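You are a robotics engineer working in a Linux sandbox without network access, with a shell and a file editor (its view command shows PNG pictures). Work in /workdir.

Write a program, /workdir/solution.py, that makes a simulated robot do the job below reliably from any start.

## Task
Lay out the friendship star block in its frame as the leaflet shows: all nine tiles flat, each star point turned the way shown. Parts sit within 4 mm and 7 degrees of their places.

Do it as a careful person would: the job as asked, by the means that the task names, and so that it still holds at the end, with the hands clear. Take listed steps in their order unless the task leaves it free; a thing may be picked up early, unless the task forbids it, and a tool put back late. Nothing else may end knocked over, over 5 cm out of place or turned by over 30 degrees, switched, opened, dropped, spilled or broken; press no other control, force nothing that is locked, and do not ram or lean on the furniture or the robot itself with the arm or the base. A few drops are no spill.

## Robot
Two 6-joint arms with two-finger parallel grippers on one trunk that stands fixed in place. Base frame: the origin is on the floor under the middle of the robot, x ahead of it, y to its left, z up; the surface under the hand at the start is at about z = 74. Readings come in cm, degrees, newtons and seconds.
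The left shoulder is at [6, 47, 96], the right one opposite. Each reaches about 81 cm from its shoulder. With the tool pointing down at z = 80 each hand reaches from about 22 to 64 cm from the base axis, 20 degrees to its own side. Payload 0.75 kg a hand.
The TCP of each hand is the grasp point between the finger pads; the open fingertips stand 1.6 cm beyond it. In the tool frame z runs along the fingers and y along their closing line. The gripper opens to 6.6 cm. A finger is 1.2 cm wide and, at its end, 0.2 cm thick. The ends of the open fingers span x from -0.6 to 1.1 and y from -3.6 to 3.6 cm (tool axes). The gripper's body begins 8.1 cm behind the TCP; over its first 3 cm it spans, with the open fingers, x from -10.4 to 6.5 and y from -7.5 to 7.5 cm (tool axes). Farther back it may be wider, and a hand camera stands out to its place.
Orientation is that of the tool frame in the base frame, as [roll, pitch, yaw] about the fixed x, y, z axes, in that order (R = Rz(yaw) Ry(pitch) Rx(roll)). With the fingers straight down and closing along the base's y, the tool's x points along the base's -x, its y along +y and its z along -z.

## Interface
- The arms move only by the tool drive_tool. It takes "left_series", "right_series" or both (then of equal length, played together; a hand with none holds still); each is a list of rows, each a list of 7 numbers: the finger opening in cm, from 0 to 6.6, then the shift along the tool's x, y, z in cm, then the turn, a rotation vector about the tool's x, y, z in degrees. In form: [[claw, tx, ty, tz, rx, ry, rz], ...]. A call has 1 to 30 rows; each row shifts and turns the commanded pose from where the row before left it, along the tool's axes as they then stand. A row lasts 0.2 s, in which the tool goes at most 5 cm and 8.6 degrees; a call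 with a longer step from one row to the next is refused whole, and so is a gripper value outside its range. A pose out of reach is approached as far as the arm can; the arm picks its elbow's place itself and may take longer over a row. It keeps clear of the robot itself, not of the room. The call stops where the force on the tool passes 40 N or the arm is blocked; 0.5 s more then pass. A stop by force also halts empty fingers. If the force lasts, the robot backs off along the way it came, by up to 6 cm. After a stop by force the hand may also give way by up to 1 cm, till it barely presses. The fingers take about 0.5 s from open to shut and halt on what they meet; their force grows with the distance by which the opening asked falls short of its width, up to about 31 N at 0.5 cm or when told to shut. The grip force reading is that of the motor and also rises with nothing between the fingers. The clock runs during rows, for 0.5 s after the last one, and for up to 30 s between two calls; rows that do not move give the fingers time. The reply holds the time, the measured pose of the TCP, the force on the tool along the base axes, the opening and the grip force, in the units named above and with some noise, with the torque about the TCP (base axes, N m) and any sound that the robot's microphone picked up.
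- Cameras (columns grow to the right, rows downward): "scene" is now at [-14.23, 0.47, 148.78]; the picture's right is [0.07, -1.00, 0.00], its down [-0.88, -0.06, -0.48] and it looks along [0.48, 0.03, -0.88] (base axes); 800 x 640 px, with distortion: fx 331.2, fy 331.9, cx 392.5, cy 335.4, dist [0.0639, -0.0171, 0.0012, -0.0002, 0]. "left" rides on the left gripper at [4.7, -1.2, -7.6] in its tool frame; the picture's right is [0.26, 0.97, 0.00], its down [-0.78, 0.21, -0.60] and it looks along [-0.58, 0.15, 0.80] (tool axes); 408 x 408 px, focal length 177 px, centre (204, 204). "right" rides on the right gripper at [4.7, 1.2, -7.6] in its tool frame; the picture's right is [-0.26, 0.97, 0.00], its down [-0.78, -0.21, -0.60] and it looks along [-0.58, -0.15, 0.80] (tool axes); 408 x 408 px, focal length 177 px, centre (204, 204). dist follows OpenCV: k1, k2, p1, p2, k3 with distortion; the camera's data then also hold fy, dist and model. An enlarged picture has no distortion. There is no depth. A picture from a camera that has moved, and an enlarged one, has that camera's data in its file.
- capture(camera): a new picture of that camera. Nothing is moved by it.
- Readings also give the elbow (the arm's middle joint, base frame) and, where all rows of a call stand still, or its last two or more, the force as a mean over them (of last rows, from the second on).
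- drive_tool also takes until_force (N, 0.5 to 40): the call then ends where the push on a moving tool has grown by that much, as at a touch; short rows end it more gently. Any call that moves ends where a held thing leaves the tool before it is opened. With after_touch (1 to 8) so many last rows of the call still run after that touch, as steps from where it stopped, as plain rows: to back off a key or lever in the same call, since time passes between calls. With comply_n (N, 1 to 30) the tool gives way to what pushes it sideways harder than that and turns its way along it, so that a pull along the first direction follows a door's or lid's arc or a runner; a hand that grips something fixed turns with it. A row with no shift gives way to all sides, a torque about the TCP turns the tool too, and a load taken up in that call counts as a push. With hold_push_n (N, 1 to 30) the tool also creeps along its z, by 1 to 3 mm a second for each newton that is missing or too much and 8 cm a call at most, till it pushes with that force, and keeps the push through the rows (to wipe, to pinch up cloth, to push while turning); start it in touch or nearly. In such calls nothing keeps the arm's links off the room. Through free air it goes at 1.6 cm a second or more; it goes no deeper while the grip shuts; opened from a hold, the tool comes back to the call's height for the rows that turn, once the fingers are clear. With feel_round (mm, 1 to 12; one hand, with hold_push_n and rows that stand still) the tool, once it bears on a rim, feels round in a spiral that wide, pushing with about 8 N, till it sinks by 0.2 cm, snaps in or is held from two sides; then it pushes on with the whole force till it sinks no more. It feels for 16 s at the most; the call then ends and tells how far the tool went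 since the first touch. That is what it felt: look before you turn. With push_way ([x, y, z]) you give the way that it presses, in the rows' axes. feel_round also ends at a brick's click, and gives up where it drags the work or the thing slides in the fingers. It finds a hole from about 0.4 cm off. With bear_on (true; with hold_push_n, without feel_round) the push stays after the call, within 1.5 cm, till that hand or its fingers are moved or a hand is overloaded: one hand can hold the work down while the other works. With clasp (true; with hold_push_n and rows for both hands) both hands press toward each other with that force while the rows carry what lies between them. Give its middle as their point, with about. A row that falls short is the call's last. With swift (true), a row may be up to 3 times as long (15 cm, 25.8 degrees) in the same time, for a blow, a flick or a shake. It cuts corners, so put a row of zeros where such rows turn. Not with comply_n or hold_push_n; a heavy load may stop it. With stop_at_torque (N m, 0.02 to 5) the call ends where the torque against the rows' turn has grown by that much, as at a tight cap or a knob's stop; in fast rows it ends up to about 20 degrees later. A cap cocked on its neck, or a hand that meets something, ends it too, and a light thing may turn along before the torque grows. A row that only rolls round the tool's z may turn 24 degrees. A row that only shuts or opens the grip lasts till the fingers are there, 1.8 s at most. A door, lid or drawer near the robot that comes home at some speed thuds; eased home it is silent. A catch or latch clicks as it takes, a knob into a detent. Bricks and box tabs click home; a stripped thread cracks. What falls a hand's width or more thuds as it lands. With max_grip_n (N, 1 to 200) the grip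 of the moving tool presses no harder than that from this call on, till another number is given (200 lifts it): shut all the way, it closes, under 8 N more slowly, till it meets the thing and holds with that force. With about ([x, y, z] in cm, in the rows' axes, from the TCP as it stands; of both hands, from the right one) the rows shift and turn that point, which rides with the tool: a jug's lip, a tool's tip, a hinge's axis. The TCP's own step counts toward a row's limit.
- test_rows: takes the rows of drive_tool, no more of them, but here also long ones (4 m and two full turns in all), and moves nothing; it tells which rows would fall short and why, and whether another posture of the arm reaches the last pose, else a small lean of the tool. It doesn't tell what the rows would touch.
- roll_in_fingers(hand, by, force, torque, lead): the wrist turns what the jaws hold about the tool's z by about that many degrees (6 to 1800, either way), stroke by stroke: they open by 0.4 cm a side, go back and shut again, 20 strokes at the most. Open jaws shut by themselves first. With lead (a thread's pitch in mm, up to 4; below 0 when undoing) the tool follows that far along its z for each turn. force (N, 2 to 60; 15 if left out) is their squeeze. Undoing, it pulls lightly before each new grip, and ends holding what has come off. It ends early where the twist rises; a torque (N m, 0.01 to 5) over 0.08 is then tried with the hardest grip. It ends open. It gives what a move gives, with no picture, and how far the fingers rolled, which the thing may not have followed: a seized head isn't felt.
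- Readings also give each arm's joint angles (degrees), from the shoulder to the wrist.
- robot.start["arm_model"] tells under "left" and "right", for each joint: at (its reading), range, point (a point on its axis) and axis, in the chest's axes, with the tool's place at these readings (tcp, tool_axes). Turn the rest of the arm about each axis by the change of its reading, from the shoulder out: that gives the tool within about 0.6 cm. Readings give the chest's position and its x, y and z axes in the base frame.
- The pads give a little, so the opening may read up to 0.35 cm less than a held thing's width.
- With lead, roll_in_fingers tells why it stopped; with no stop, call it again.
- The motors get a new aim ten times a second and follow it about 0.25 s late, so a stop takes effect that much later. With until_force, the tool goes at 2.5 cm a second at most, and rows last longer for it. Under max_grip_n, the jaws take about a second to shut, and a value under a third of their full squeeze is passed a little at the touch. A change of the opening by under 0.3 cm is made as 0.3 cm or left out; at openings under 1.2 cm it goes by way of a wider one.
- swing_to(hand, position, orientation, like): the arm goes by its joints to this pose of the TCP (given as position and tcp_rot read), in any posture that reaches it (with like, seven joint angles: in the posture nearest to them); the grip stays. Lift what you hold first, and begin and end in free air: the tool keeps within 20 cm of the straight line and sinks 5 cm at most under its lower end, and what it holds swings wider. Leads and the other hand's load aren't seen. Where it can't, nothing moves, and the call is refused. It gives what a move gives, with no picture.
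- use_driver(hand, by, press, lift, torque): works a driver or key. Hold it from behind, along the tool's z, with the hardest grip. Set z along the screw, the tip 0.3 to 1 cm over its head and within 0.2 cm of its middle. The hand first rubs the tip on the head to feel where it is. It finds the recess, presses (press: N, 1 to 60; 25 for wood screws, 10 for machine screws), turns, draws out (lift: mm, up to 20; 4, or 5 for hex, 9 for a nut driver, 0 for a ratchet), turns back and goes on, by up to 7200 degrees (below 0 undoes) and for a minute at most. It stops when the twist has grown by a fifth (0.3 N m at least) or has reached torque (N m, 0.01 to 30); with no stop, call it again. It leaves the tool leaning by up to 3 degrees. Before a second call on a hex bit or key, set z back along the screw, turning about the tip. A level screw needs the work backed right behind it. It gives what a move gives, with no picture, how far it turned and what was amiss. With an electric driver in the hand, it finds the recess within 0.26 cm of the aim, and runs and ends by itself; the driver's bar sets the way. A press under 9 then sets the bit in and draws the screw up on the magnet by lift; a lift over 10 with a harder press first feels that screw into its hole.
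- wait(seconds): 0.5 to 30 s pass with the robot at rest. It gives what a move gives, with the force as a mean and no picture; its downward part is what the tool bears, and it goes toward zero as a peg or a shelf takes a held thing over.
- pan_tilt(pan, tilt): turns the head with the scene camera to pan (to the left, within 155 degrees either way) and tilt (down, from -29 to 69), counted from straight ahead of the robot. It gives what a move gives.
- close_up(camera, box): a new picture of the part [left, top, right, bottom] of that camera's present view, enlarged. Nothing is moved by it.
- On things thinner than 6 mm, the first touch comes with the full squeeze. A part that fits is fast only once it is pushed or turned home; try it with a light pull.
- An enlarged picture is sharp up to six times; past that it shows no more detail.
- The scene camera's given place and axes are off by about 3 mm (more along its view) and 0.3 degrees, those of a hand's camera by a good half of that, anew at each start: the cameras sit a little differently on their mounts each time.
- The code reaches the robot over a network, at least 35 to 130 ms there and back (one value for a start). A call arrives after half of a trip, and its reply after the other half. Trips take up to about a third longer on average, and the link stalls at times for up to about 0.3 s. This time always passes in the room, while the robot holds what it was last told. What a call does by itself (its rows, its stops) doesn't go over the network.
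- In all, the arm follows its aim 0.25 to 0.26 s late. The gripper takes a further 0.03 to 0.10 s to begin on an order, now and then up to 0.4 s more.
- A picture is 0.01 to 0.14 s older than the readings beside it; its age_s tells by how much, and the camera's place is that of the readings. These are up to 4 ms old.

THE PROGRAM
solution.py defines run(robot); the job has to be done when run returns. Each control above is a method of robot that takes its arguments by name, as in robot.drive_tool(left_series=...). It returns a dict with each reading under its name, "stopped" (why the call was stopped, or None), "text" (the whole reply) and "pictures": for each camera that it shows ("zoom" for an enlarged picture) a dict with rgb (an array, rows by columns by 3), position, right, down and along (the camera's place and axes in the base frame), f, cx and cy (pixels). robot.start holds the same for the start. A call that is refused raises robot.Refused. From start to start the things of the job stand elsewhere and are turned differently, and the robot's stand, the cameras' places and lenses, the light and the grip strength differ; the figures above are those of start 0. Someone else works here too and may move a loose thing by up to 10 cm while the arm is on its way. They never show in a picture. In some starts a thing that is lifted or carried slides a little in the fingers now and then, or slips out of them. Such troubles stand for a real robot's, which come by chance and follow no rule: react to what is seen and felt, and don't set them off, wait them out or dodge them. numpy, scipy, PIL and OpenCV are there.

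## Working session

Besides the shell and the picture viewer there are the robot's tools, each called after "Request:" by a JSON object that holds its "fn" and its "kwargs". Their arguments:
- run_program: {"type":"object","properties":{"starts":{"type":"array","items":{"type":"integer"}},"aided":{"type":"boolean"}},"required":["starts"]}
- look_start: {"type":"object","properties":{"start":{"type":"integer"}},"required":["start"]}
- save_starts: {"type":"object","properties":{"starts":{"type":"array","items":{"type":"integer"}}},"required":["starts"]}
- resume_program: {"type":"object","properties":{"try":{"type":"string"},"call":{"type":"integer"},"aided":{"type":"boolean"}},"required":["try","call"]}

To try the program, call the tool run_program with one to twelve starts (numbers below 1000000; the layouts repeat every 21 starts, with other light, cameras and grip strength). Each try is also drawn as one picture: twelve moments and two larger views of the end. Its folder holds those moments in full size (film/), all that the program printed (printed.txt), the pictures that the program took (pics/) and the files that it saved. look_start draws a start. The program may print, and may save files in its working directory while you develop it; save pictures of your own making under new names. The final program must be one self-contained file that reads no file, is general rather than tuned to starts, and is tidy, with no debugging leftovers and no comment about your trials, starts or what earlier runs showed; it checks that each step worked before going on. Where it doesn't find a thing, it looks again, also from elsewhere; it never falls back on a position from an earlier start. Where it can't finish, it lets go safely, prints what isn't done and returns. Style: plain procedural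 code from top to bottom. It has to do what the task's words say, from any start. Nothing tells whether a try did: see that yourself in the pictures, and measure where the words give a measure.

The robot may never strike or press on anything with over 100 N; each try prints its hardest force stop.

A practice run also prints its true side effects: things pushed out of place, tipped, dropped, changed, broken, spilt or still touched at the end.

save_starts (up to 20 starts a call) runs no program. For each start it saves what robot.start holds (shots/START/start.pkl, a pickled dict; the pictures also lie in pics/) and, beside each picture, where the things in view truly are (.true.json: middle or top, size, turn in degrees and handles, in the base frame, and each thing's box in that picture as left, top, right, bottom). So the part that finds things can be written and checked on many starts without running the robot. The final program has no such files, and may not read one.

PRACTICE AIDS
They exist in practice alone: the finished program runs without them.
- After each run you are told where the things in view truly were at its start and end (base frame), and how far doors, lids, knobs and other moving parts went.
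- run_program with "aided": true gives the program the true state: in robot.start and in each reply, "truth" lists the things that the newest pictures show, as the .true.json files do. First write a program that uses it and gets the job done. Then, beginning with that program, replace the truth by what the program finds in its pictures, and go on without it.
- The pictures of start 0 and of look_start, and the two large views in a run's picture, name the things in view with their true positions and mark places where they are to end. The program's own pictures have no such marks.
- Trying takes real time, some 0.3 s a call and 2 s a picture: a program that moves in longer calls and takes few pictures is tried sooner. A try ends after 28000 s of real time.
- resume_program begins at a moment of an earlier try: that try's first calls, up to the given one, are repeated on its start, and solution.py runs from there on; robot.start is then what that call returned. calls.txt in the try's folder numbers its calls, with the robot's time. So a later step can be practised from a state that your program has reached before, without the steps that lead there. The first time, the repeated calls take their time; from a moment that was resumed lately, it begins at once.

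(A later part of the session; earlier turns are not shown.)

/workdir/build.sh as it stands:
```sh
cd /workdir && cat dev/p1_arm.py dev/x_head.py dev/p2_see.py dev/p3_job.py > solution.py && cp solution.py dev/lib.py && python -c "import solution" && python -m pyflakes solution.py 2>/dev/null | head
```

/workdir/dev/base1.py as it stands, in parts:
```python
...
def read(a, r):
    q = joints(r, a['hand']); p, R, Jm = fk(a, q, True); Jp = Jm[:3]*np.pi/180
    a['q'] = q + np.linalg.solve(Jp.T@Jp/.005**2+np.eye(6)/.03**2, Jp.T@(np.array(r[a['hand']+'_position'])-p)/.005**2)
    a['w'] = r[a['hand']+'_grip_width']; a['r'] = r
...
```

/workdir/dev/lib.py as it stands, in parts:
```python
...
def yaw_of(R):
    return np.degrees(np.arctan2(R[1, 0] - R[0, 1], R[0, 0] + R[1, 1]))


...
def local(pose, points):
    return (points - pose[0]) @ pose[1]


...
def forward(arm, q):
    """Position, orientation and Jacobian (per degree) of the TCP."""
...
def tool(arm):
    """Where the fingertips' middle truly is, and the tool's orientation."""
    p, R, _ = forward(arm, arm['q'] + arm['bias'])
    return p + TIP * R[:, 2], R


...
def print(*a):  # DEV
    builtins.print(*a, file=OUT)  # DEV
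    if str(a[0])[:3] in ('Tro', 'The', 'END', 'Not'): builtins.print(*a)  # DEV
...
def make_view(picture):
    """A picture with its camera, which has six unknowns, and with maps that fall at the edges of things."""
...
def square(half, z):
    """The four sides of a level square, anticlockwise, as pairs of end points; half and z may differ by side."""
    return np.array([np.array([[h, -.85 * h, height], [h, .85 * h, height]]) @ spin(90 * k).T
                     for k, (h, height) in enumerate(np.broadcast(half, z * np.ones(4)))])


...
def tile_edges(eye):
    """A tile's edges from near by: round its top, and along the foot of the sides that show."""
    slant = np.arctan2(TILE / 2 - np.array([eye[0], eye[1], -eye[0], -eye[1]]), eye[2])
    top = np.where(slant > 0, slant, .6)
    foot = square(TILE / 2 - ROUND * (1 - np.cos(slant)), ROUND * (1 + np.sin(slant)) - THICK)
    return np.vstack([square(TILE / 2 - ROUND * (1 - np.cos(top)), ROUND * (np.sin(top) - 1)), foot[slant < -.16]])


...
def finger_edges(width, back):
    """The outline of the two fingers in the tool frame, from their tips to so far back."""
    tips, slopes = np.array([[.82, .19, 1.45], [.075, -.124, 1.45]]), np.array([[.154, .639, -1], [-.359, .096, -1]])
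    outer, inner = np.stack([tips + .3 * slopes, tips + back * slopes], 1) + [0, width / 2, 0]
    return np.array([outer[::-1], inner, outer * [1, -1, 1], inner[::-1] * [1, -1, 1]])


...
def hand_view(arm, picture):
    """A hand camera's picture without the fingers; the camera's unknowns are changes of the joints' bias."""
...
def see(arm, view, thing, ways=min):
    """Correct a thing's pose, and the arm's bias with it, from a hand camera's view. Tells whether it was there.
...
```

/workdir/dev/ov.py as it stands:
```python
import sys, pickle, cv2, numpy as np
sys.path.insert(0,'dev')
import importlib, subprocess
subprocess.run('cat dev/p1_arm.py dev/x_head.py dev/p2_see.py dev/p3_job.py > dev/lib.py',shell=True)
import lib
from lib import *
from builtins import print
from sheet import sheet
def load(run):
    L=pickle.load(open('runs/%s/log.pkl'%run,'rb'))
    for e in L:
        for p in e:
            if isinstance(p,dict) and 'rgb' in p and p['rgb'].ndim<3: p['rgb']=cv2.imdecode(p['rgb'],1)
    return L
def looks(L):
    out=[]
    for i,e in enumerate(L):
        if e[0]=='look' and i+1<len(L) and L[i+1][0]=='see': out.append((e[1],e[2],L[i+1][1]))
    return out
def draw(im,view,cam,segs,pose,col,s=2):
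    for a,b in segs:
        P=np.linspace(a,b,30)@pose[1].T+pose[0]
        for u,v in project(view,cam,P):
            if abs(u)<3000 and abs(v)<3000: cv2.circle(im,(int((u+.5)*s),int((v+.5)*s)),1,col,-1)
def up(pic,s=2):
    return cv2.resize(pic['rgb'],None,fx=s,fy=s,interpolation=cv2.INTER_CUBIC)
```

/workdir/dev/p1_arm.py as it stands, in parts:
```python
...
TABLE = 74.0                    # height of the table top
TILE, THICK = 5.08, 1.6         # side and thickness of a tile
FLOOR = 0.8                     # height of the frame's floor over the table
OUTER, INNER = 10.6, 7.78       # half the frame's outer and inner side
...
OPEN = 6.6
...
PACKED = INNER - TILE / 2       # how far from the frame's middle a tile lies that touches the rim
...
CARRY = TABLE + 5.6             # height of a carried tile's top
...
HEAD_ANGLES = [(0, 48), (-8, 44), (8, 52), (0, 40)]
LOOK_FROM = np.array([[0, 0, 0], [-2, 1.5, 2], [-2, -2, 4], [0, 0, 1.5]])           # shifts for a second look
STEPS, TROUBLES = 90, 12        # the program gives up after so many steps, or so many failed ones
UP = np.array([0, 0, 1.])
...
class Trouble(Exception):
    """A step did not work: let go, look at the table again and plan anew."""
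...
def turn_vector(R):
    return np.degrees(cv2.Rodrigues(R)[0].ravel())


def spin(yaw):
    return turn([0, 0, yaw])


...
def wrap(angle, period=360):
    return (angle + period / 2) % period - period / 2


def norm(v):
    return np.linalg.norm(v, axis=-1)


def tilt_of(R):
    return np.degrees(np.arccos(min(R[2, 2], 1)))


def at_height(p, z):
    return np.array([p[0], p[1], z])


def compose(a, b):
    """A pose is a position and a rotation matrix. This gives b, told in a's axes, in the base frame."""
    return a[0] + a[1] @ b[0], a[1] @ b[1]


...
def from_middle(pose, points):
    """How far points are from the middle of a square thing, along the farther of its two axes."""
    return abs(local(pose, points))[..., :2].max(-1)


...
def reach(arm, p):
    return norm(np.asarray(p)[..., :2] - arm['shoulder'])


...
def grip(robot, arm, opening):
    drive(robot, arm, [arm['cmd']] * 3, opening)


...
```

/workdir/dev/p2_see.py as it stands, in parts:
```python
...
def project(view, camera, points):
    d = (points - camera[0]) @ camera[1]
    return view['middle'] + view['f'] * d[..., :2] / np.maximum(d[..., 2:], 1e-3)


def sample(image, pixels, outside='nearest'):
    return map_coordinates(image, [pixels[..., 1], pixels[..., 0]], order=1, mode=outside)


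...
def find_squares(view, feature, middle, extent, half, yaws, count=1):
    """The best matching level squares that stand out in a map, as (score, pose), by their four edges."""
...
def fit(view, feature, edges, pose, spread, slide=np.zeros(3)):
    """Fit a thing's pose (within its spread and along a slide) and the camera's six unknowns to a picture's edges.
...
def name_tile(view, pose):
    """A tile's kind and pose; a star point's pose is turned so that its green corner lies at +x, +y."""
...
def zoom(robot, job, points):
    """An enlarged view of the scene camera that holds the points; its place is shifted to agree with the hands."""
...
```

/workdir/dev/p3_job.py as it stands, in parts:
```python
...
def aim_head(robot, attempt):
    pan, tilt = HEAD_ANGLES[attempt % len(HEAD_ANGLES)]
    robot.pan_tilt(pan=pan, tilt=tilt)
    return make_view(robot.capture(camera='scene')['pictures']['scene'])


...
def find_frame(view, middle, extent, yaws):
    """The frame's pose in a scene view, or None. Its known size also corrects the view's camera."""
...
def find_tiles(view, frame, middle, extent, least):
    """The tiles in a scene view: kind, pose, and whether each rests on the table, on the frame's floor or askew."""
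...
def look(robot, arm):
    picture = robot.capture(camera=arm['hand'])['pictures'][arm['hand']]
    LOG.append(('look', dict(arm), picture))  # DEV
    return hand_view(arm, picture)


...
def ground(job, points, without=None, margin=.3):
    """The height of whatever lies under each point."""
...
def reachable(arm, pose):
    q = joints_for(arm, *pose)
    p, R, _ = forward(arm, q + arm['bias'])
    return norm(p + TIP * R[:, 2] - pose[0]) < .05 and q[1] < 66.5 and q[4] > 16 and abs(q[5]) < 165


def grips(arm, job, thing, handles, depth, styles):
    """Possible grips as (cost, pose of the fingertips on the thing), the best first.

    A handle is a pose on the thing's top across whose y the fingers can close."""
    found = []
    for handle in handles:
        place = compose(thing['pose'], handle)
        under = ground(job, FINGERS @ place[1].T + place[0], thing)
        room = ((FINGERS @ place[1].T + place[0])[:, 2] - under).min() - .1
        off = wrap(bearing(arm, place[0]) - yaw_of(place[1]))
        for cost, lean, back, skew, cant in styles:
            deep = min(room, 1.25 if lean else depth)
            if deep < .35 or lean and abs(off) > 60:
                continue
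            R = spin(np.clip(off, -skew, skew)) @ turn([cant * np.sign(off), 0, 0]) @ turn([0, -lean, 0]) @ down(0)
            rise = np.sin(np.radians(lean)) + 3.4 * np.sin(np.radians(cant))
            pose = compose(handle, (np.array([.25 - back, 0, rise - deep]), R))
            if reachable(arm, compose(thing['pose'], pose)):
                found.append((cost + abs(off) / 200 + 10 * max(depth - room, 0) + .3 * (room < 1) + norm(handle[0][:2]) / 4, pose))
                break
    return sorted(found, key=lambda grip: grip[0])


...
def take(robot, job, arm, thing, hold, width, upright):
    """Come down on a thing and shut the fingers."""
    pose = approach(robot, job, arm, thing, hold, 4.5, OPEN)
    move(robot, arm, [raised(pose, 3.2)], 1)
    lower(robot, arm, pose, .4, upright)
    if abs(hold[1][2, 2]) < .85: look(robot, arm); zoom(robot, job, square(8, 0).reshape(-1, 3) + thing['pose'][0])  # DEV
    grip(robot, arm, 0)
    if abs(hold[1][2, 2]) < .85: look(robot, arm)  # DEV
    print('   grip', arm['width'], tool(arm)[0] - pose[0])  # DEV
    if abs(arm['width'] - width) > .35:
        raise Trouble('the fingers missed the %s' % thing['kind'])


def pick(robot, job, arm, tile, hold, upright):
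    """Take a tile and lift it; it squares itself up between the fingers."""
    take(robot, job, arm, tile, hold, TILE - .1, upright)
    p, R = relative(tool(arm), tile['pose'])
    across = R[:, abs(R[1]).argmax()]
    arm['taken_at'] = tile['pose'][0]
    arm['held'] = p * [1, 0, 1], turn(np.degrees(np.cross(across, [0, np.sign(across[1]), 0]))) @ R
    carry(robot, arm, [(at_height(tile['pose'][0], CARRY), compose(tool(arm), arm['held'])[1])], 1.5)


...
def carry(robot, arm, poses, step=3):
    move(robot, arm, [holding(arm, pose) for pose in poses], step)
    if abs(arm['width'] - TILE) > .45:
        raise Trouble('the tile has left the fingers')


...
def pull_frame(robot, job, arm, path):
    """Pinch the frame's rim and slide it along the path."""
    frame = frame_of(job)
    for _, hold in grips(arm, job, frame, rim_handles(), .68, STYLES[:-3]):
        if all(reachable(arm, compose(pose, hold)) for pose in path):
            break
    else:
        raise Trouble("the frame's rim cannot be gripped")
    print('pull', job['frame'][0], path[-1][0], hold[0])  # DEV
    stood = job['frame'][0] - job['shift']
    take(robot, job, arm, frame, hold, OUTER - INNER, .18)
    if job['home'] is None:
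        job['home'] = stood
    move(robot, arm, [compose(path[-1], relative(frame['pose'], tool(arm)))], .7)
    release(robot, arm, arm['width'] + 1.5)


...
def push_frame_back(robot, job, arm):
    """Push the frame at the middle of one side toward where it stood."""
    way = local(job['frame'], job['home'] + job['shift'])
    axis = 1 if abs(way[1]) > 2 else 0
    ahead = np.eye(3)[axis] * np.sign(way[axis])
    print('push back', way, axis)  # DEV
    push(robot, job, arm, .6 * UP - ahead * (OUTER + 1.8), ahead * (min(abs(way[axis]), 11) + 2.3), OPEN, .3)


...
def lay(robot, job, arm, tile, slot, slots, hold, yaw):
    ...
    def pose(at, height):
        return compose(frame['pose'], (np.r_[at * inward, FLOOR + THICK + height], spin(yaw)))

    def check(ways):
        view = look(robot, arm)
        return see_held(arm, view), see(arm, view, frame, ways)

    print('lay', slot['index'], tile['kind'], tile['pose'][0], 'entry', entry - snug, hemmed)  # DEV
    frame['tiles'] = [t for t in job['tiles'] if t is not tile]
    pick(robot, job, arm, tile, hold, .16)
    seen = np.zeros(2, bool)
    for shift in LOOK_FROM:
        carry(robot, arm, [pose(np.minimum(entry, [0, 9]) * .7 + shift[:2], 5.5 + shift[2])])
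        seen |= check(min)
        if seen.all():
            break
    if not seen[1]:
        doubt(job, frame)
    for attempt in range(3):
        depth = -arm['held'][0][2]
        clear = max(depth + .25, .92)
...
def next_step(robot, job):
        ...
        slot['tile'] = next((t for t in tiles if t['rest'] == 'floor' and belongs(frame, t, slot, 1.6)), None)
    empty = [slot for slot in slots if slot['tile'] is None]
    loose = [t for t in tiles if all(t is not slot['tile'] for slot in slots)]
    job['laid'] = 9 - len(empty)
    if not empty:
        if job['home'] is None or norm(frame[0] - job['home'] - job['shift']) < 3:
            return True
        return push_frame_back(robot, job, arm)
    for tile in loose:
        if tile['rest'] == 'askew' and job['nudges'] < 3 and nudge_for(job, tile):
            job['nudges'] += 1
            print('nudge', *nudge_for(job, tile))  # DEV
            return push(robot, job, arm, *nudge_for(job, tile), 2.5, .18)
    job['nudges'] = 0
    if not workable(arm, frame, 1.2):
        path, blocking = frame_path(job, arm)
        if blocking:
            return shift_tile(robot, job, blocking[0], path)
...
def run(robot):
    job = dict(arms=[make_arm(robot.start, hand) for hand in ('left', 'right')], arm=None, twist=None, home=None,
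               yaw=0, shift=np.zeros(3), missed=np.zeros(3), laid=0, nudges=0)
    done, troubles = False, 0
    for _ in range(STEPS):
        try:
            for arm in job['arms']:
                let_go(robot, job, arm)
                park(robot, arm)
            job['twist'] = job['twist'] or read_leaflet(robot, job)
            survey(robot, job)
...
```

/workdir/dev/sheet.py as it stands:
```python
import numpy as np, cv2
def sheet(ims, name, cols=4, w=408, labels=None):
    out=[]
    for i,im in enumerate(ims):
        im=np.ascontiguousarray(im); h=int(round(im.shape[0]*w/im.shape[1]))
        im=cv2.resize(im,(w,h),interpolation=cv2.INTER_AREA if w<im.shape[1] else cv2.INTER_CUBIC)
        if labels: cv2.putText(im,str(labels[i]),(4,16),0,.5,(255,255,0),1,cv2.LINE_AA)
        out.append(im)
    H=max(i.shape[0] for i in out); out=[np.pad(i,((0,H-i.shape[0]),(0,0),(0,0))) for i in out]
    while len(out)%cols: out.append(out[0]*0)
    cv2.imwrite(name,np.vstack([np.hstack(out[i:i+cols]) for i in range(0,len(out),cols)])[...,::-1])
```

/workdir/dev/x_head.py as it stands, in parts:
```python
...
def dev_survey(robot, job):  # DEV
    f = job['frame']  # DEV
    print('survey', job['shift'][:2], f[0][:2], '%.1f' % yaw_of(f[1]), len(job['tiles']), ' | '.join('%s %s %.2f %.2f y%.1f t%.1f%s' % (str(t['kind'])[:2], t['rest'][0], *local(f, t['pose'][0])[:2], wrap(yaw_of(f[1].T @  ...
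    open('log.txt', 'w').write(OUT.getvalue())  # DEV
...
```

View /tmp/a.png

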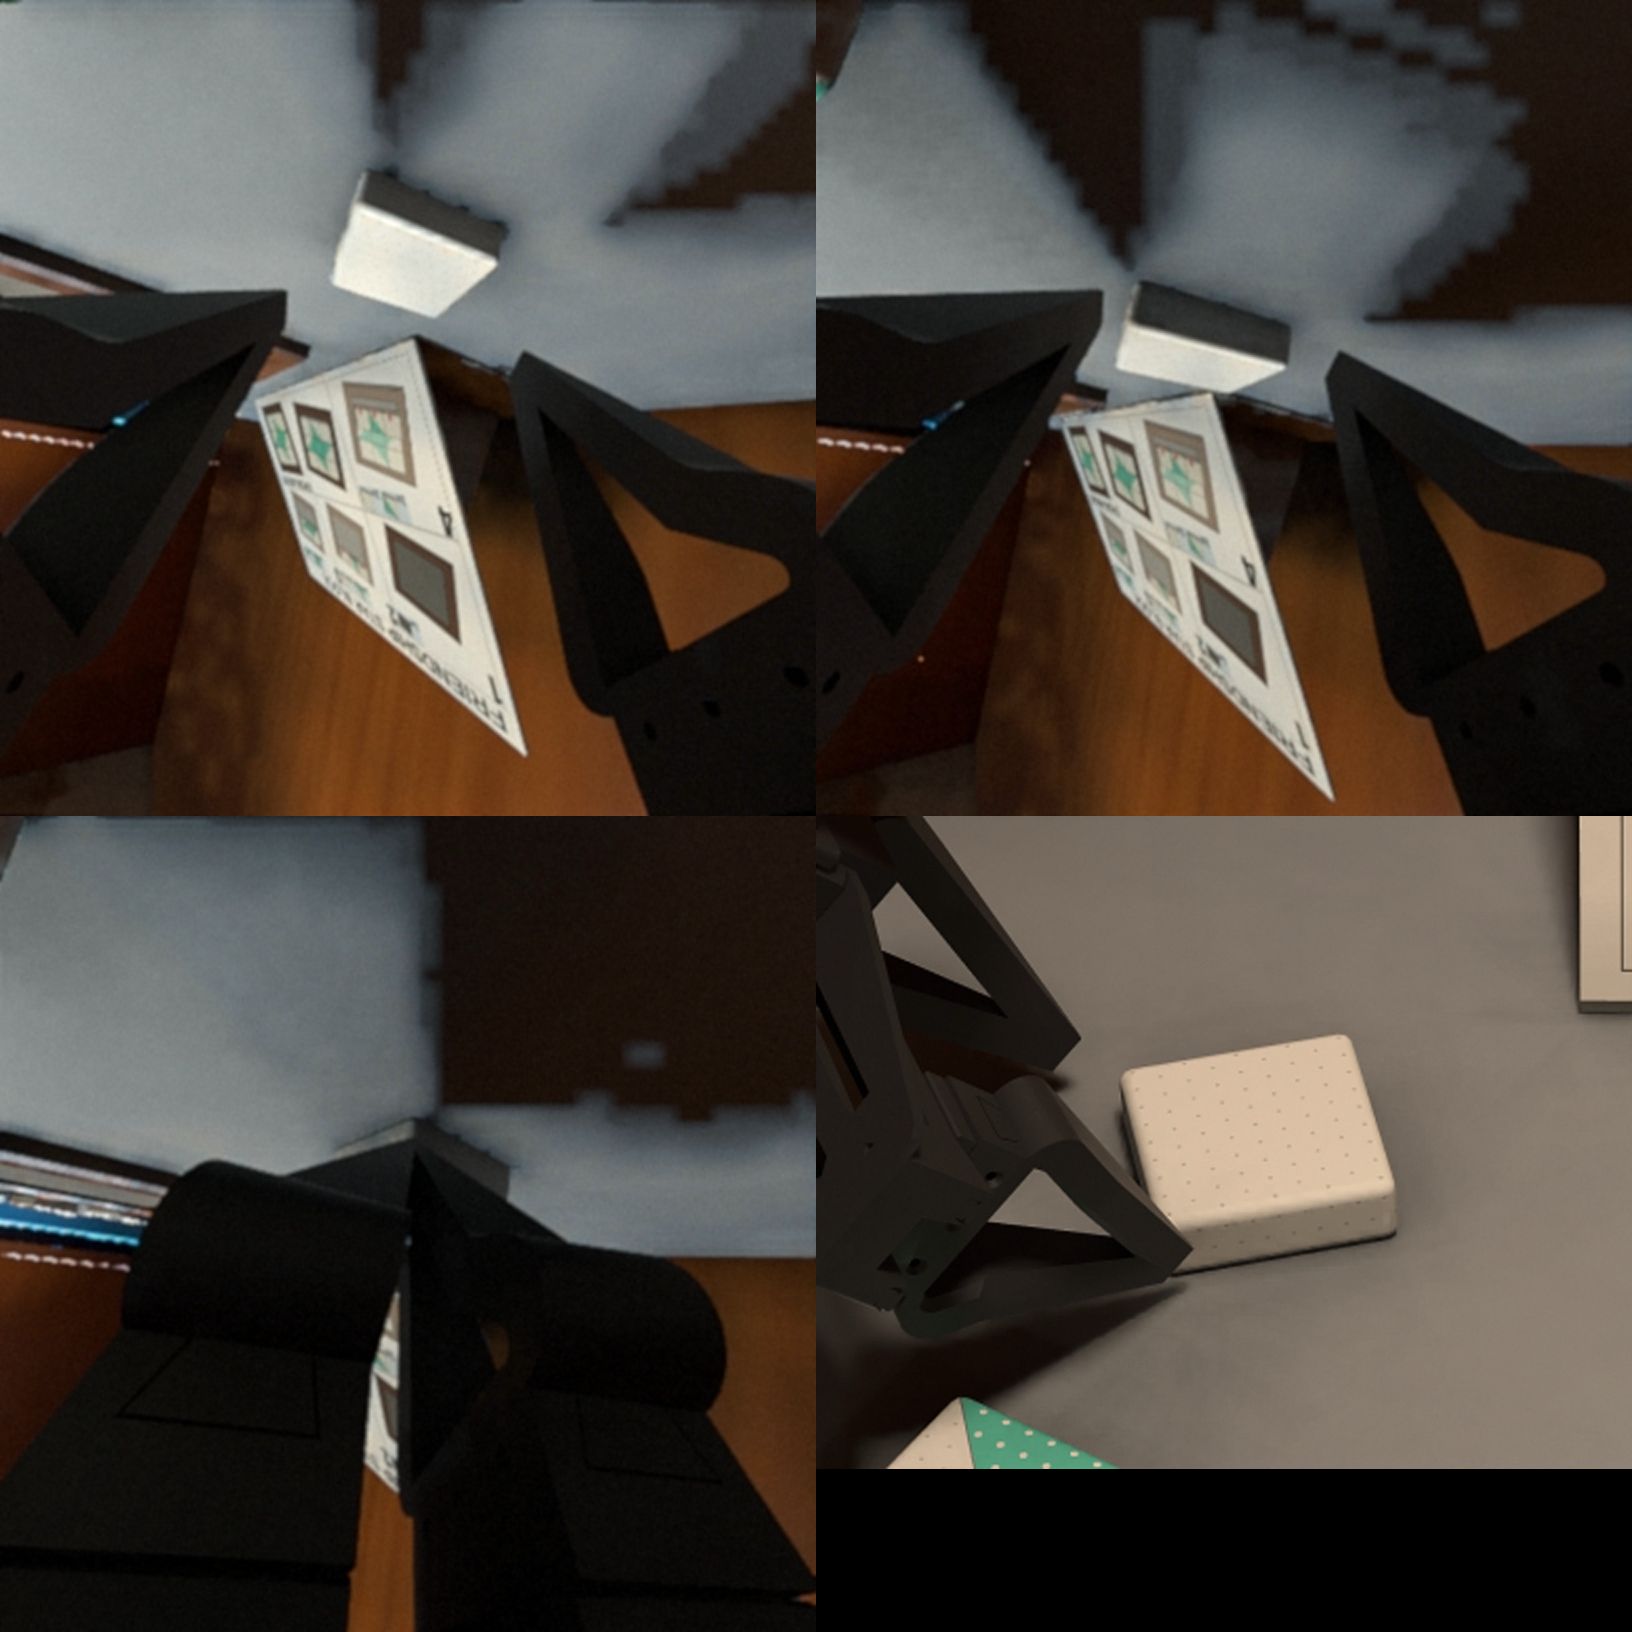

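```bash
cd /workdir && cat > dev/t24.py <<'EOF'
from ov import *
L=load(sys.argv[1])
ls=[e for e in L if e[0]=='look']
zs=[e for e in L if e[0]=='zoom']
sees=[e for e in L if e[0]=='see']
arm0,pic0=dict(ls[-3][1]),ls[-3][2]; thing=dict(sees[-1][1])
v=hand_view(arm0,pic0); see(arm0,v,thing)
print('tile',thing['pose'][0],yaw_of(thing['pose'][1]))
im0=up(pic0); cam=v['camera'](np.zeros(6)); draw(im0,v,cam,tile_edges(local(thing['pose'],cam[0])),thing['pose'],(255,0,0))
arm,pic=dict(ls[-2][1]),ls[-2][2]
v=hand_view(arm,pic); cam=v['camera'](np.zeros(6))
im1=up(pic); draw(im1,v,cam,tile_edges(local(thing['pose'],cam[0])),thing['pose'],(255,0,0))
p,R,_=forward(arm,arm['q']+arm['bias'])
draw(im1,v,cam,finger_edges(6.6,3),(p,R),(0,255,0))
print('tip in tile',local(thing['pose'],tool(arm)[0]), local(thing['pose'],finger_edges(6.6,3)[:,:]@R.T+p))
z=zs[-1][1]; vz=make_view(z); cz=vz['camera'](np.zeros(6)); im2=up(z,1)
draw(im2,vz,cz,square(2.54,0),thing['pose'],(255,0,0),1)
tips=np.array([[[-.35,y,1.6],[.85,y,1.6]] for y in (-3.3,3.3)]+[[[0,y,1.6],[0,y,-2]] for y in (-3.3,3.3)])
draw(im2,vz,cz,tips,(p,R),(0,255,0),1)
sheet([im0,im1,im2],'/tmp/a.png',2,816)
EOF
python dev/t24.py 014_start17
```

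```text
tile [66.76 10.91 75.6 ] 14.309014604599088
tip in tile [-0.01  2.38 -0.22] [[[ 4.53  6.49  1.56]
  [ 3.41  4.05 -0.22]]

 [[ 3.03  3.3   0.36]
  [ 2.85  4.46  3.  ]]

 [[-3.78  2.55 -0.77]
  [-6.03  4.29  0.76]]

 [[-3.91  3.05  2.48]
  [-3.23  2.   -0.11]]]
```

View /tmp/a.png

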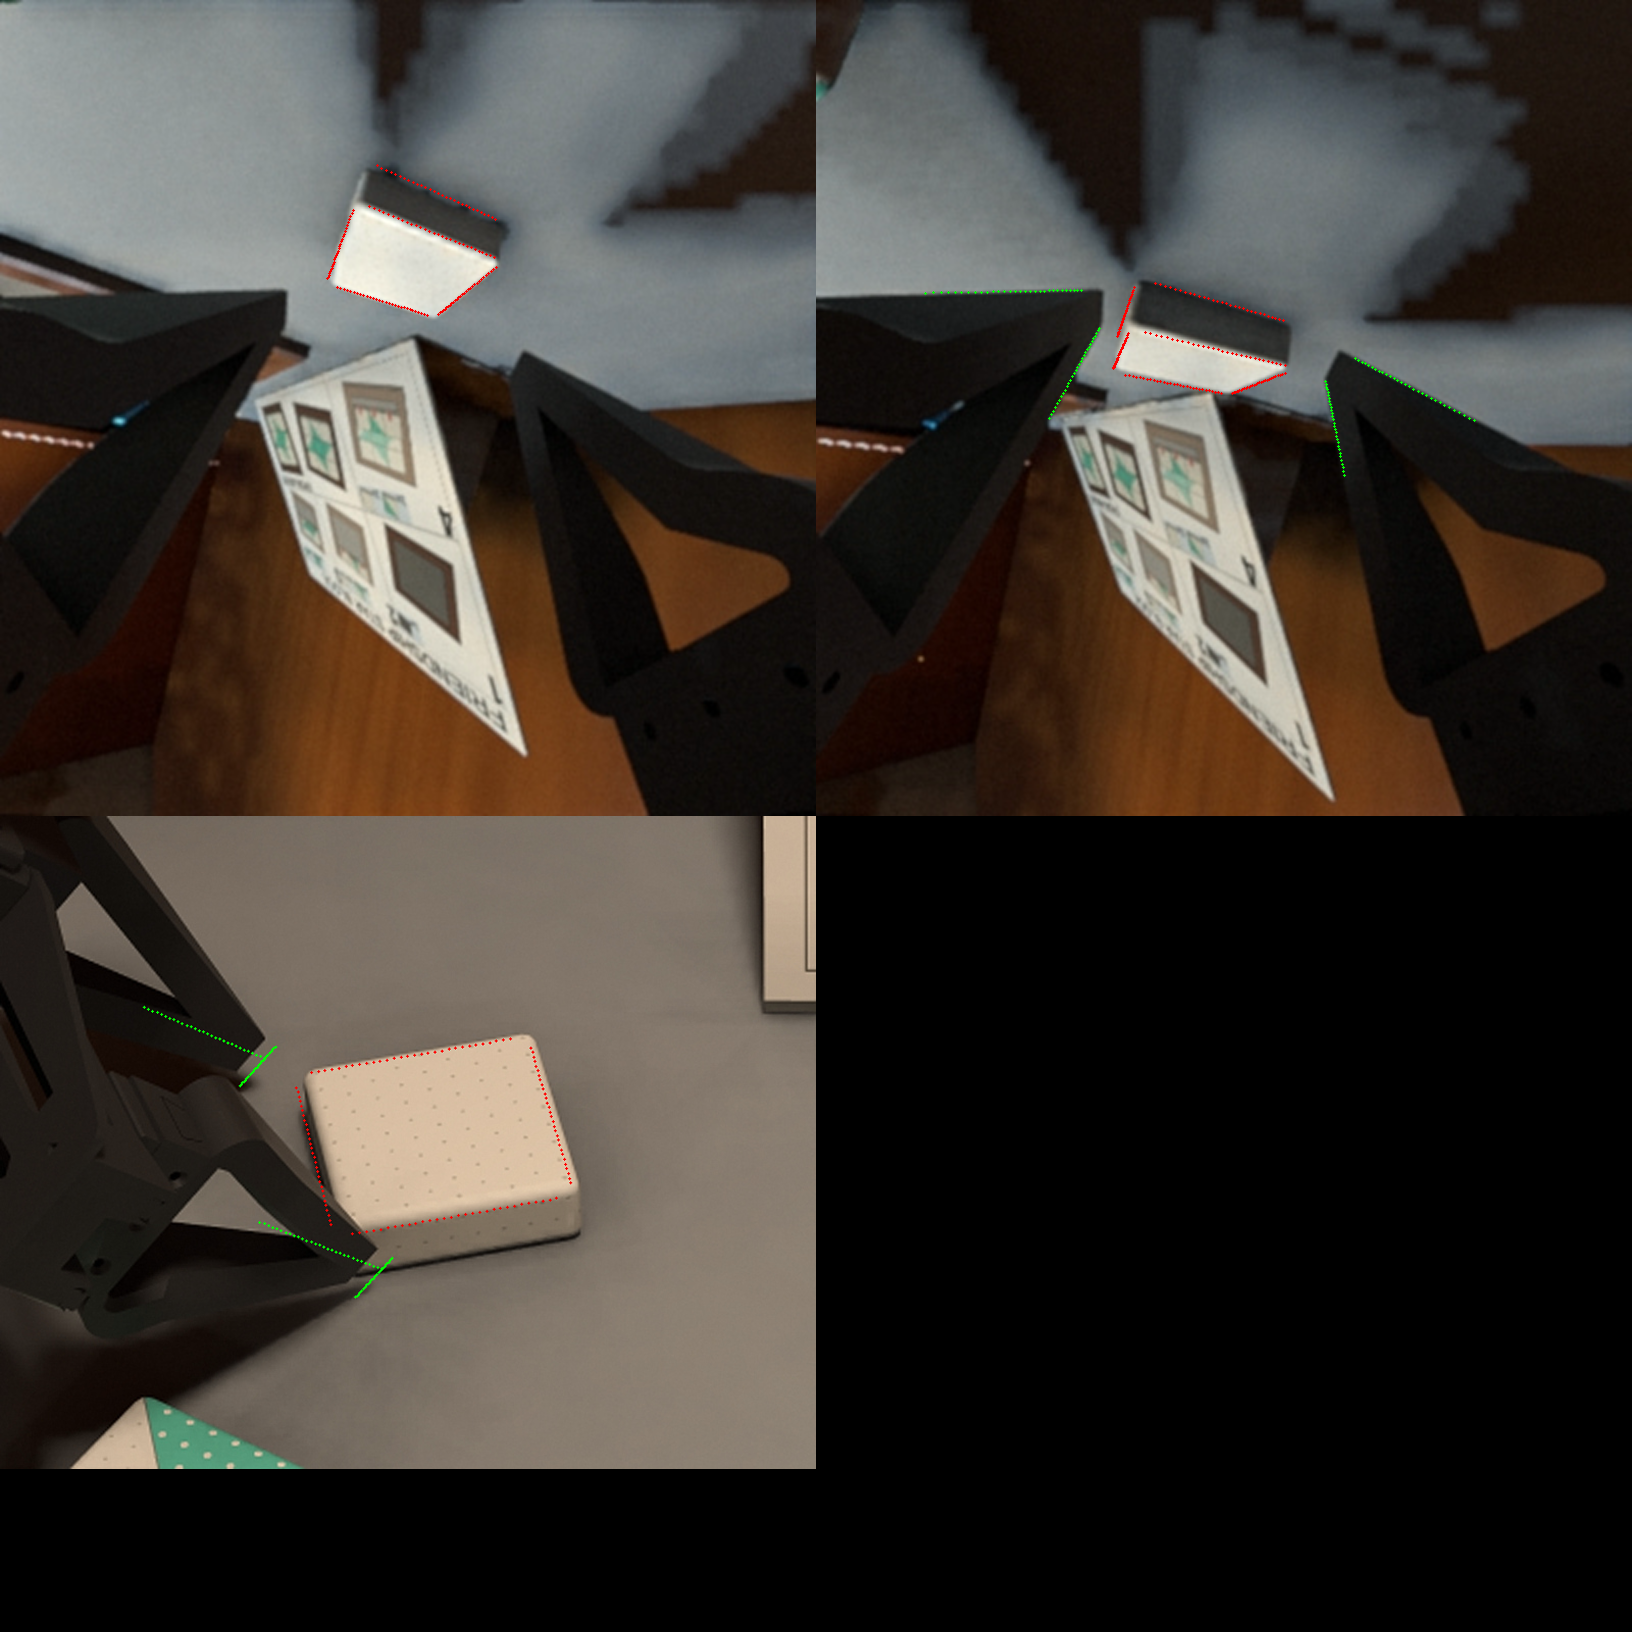

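```bash
cd /workdir && python - <<'EOF'
def sub(path, old, new):
    s = open(path).read()
    assert s.count(old) == 1, (path, old, s.count(old))
    open(path, 'w').write(s.replace(old, new))
p1, p2, p3 = 'dev/p1_arm.py', 'dev/p2_see.py', 'dev/p3_job.py'
sub(p3, "q[1] < 66.5", "q[1] < 69")
sub(p3, "if deep < .35 or lean and abs(off) > 60:", "if deep < .35 or lean and abs(off) > 60 or back and thing['kind'] != 'frame' and handle[0].any():")
sub(p3, "    if abs(hold[1][2, 2]) < .85: look(robot, arm); zoom(robot, job, square(8, 0).reshape(-1, 3) + thing['pose'][0])  # DEV\n", "")
sub(p3, "    if abs(hold[1][2, 2]) < .85: look(robot, arm)  # DEV\n", "")
EOF
sh build.sh; nproc; cat > dev/t25.py <<'EOF'
from ov import *
from multiprocessing import Pool
def one(run):
    L=load(run); Z=[e[1] for e in L if e[0]=='zoom'][1:]
    out=[]; yaw=0
    for k in list(range(0,len(Z)//2))[-14::3]:
        w,n=make_view(Z[2*k]),make_view(Z[2*k+1])
        rough=find_frame(w,(50,0),(24,36),np.arange(-45,45,3)); fr=find_frame(n,rough[0],(1,1),[yaw_of(rough[1])])
        T=find_tiles(n,fr,fr[0]+2.4*UP,(13,13),.7)
        out.append(' '.join('%s%s%.1f'%(str(t['kind'])[:2],t['rest'][0],t['dbg'][4]-76.4) for t in T if t['light']>170))
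    return run+'\n'+'\n'.join(out)
with Pool(4) as p:
    for r in p.map(one,['013_start%d'%s for s in (1,2,3,4,6,7,15,16)]): print(r)
EOF
OMP_NUM_THREADS=1 python dev/t25.py
```

```text
2
013_start1
cof1.4 cef1.1 pof1.2 cof1.3 pof1.2
pof1.5 cof1.4 cof1.3 pof0.9 cef0.9 pof1.3
cof1.2 cof1.4 pof1.3 pof1.1 pof1.0 cef0.8
cof1.3 pof1.1 cof1.2 pof1.0 pof0.8 cef0.6
pof1.1 cof1.2 cof1.4 cof1.3 pof0.7 pof0.9 cef0.5
013_start2
cof1.4 cof1.0 pof0.9
cof1.5 cef1.3 pof1.3 cof1.2 pof1.1
cof1.3 pof1.3 cof1.2 pof0.8 cef0.7 pof0.9
pof1.5 cof1.1 cof1.3 pof1.4 cof1.4 pof1.1 cef0.8 pof0.6
cof1.3 cof1.1 cof1.4 cof0.9 pof1.3 pof0.9 pof0.6 cef0.6 pof0.6
013_start3
cof1.5 cof0.8 pof0.9
cof1.4 cef1.1 cof0.8 pof0.8 pof0.8
pof1.3 cof1.5 cof0.6 pof0.6 cef0.6 pof0.8
pof1.3 cof1.2 cof0.8 pof1.4 cof1.4 pof1.0 pof0.6 cef0.9
cof0.9 cof0.9 cof0.9 cof0.7 pof1.1 pof0.2 pof0.1 pof0.7 cef0.5
013_start4
cof1.2 pof1.5 cof1.0 pof0.8
cof1.3 cef1.2 cof1.1 pof1.3 pof1.0
cof1.4 pof1.1 cof1.0 cof1.0 pof0.8 pof0.4 cef0.5
pof1.2 cof1.0 pof1.2 cof1.1 cof0.7 pof0.6 pof0.5 cef0.5
cof1.0 cof1.0 cof1.0 cof0.9 pof0.8 pof0.3 pof0.8 pof0.2 cef0.3
013_start6
cof1.4 cof1.2 pof1.6 pof0.9
pof1.3 cof1.0 cof1.2 pof0.9 cef0.6 pof0.6
cof1.9 cof1.1 cof1.2 pof1.3 pof0.5 cef0.5 pof0.7
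pof1.5 cof1.0 cof1.4 cof1.2 pof1.2 pof0.6 pof0.9 cef0.6
cof0.9 cof0.9 cof1.2 cof0.6 pof0.5 pof0.4 pof1.0 pof0.6 cef0.4
013_start7
cof1.3 cof0.9 pof0.7
cof1.4 cof0.7 cef1.0 pof0.7 pof0.8
cof1.5 pof1.3 cof0.6 pof0.7 cef0.8 pof0.8
cof1.3 pof1.2 pof1.3 cof0.9 cof0.9 pof0.9 pof0.5 cef0.7
cof1.3 cof1.4 cof0.9 cof1.0 pof0.8 pof0.9 pof1.3 pof0.4 cef0.7
013_start15
cof1.4 pof1.0 cef1.2 cof0.7 pof0.8
cof1.4 pof1.4 cof0.7 pof0.7 cef1.0 pof0.8
cof1.4 pof1.4 cof1.6 cof0.8 cef1.0 pof0.8 pof0.6
cof1.3 cof1.3 pof1.4 pof1.4 cof0.9 pof0.9 cef0.9 pof0.6
cof1.0 cof1.3 cof0.9 cof0.8 pof0.4 pof0.6 cef0.6 pof1.2 pof0.7
013_start16
cof1.3 cof0.9 pof0.9
cof1.4 cef0.9 pof0.9 cof0.8 pof0.9
cof1.3 pof1.3 pof0.8 cof0.8 pof0.9 cef0.9
pof1.1 cof1.2 pof1.3 cof1.3 cof0.9 pof1.0 pof0.9 cef0.9
cof0.9 cof1.0 cof0.9 cof0.9 pof0.8 pof0.2 pof0.2 pof0.9 cef0.3
```

```bash
cd /workdir && python - <<'EOF'
def sub(path, old, new):
    s = open(path).read()
    assert s.count(old) == 1, (path, old, s.count(old))
    open(path, 'w').write(s.replace(old, new))
def subdef(path, name, nxt, new):
    s = open(path).read()
    a, b = s.index('def %s(' % name), s.index('def %s(' % nxt)
    open(path, 'w').write(s[:a] + new.strip('\n') + '\n\n\n' + s[b:])
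p1, p2, p3 = 'dev/p1_arm.py', 'dev/p2_see.py', 'dev/p3_job.py'
subdef(p3, 'find_tiles', 'look', '''
def sighted(tile, z):
    """Where a tile's top is on the scene camera's line of sight, if it lies at this height."""
    ray = tile['pose'][0] - tile['eye']
    return tile['eye'] + ray * (z - tile['eye'][2]) / ray[2]


def find_tiles(view, frame, middle, extent, least):
    """The tiles in a scene view: kind, pose, and whether each rests on the table, on the frame's floor or askew."""
    tiles, camera = [], view['camera'](np.zeros(6))
    for score, pose in find_squares(view, 'lit', middle, extent, TILE / 2 - .1, range(-45, 45, 5), 11):
        if score < least:
            break
        (p, R), _, _, shares = fit(view, 'lit', top_edges, pose, [.25, .25, .01, 7, 7, 3], .02 * (pose[0] - camera[0]))
        if shares.mean() < .6:
            continue
        light = np.median(sample(view['lit'][0], project(view, camera, square(1.5, 0) @ R.T + p)))
        tile = dict(name_tile(view, (p, R)), rest='askew', eye=camera[0], score=score, light=light)
        on_table, on_floor = sighted(tile, TABLE + THICK), sighted(tile, TABLE + FLOOR + THICK)
        level = spin(yaw_of(tile['pose'][1]))
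        if tilt_of(R) < 8 and from_middle(frame, on_table) > OUTER + 2:
            tile.update(rest='table', pose=(on_table, level))
        elif tilt_of(R) < 3.3 and from_middle(frame, on_floor) < PACKED + .25:
            tile.update(rest='floor', pose=(on_floor, level))
        tile['dbg'] = score, shares, tilt_of(R), turn_vector(R @ spin(-yaw_of(R))), p[2]  # DEV
        tiles.append(tile)
    return tiles


def complete(tiles):
    """Whether these are the nine tiles of the block, with none lying on another."""
    kinds = [t['kind'] for t in tiles]
    return ([kinds.count(k) for k in ('centre', 'point', 'corner')] == [1, 4, 4]
            and all(norm((t['pose'][0] - u['pose'][0])[:2]) > 4.4 for t in tiles for u in tiles if u is not t))


def same(tile, other):
    p, R = other['pose']
    return norm(sighted(tile, p[2]) - p) < 1.3 and abs(wrap(yaw_of(R.T @ tile['pose'][1]), 90)) < 12


def settle(job, tile):
    """Slide a tile along its line of sight till it rests on what lies under it."""
    underside = np.mgrid[-2:3, -2:3, -1:0].reshape(3, -1).T * [1.1, 1.1, THICK] @ tile['pose'][1].T
    for z in TABLE + THICK + np.arange(0, 3, .05):
        points = underside + sighted(tile, z)
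        if (points[:, 2] > ground(job, points, tile, -.3) - .05).all():
            break
    if tile['rest'] == 'askew' or z > tile['pose'][0][2] + .5:
        tile.update(rest='askew', pose=(sighted(tile, z), tile['pose'][1]))


def survey(robot, job):
    """Find the frame and the tiles with the scene camera, from other head angles too if any is missing.

    Where the tile last carried has come to lie on others and hides them, those are taken as they lay before."""
    for attempt in range(len(HEAD_ANGLES)):
        if attempt:
            job['scene'] = aim_head(robot, attempt)
        wide = zoom(robot, job, [[x, y, TABLE] for x in (22, 80) for y in (-60, 60)])
        rough = find_frame(wide, (50, 0), (24, 36), job['yaw'] + np.arange(-45, 45, 3))
        if rough is None:
            continue
        near = zoom(robot, job, square(17, 0).reshape(-1, 3) + rough[0])
        frame = find_frame(near, rough[0], (1, 1), [yaw_of(rough[1])])
        if frame is None:
            continue
        tiles = find_tiles(wide, frame, np.array([50, 0, TABLE + THICK]), (28, 58), .7)
        inside = find_tiles(near, frame, frame[0] + (FLOOR + THICK) * UP, (13, 13), .55)
        light = max([t['light'] for t in tiles + inside], default=0)
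        inside = [t for t in inside if t['light'] > .72 * light and from_middle(frame, t['pose'][0]) < OUTER + 2]
        outside = [t for t in tiles if from_middle(frame, t['pose'][0]) > OUTER
                   and all(norm(sighted(u, t['pose'][0][2]) - t['pose'][0]) > 3 for u in inside)]
        tiles = sorted(inside + outside, key=lambda t: -t['score'])
        job.update(frame=frame, yaw=yaw_of(frame[1]), tiles=tiles[:9])
        unsettled = [t for t in job['tiles'] if t['rest'] == 'askew']
        dev_survey(robot, job)  # DEV
        if not complete(job['tiles']):
            unsettled = [t for t in tiles if not any(same(t, u) for u in job['untouched'])][:1]
            if not (attempt and job['untouched'] and unsettled):
                continue
            job['tiles'] = job['untouched'] + unsettled
        for tile in unsettled:
            settle(job, tile)
            print('settled', tile['kind'], tile['rest'], tile['pose'][0], turn_vector(tile['pose'][1] @ spin(-yaw_of(tile['pose'][1]))), '%.1f' % wrap(yaw_of(tile['pose'][1]), 90), 'score %.2f' % tile['score'])  # DEV
        return
    raise Trouble('the frame and nine tiles are not all seen')
''')
sub(p3, """    take(robot, job, arm, tile, hold, TILE - .1, upright)
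""", """    job['untouched'] = [t for t in job['tiles'] if t is not tile]
    take(robot, job, arm, tile, hold, TILE - .1, upright)
""")
sub(p3, """    frame['tiles'] = [t for t in job['tiles'] if t is not tile]
    pick(robot, job, arm, tile, hold, .16)
""", """    pick(robot, job, arm, tile, hold, .16)
    frame['tiles'] = job['untouched']
    dev_drop(robot, job, arm, slot, slots)  # DEV
""")
sub(p3, """    stood = job['frame'][0] - job['shift']
""", """    stood, job['untouched'] = job['frame'][0] - job['shift'], []
""")
sub(p3, """    print('push back', way, axis)  # DEV
""", """    job['untouched'] = []
    print('push back', way, axis)  # DEV
""")
sub(p3, "missed=np.zeros(3), laid=0", "missed=np.zeros(3), untouched=[], laid=0")
sub(p3, """    for tile in loose:
        if tile['rest'] != 'table' or min""", """    for tile in sorted(loose, key=lambda t: -t['pose'][0][2]):
        if tile['rest'] != 'table' or min""")
open('dev/x_head.py', 'a').write('''DROPS = False  # DEV
DONE = set()  # DEV
def dev_drop(robot, job, arm, slot, slots):  # DEV
    key = tuple(slot['index'])  # DEV
    if not DROPS or key in DONE: return  # DEV
    DONE.add(key)  # DEV
    rng = np.random.default_rng(int(abs(job['frame'][0][0]) * 1000))  # DEV
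    near = [t for t in job['untouched'] if reach(arm, t['pose'][0]) < 54 and (t['rest'] == 'floor' or key[0] == 0)]  # DEV
    if not near: return  # DEV
    p = near[rng.integers(len(near))]['pose'][0] + np.r_[rng.uniform(-3.5, 3.5, 2), 0]  # DEV
    R = compose(tool(arm), arm['held'])[1]  # DEV
    carry(robot, arm, [(at_height(p, CARRY + 1), spin(rng.uniform(-25, 25)) @ R)])  # DEV
    grip(robot, arm, OPEN)  # DEV
    tr = robot.capture(camera='scene').get('truth')  # DEV
    tr = tr['things'] if isinstance(tr, dict) else tr  # DEV
    t = min([t for t in tr if 'tile' in t['name']], key=lambda t: norm(np.array(t['centre']) - at_height(p, 79)))  # DEV
    print('DROP', key, p, t['centre'], t['yaw'] % 90, t['tilt'], 'shift', job['shift'])  # DEV
    raise Trouble('test drop')  # DEV
''')
EOF
sh build.sh && sed -i 's/^DROPS = False/DROPS = True/; s/^STEPS, TROUBLES = 90, 12/STEPS, TROUBLES = 90, 24/' solution.py
```

```text
(no output)
```

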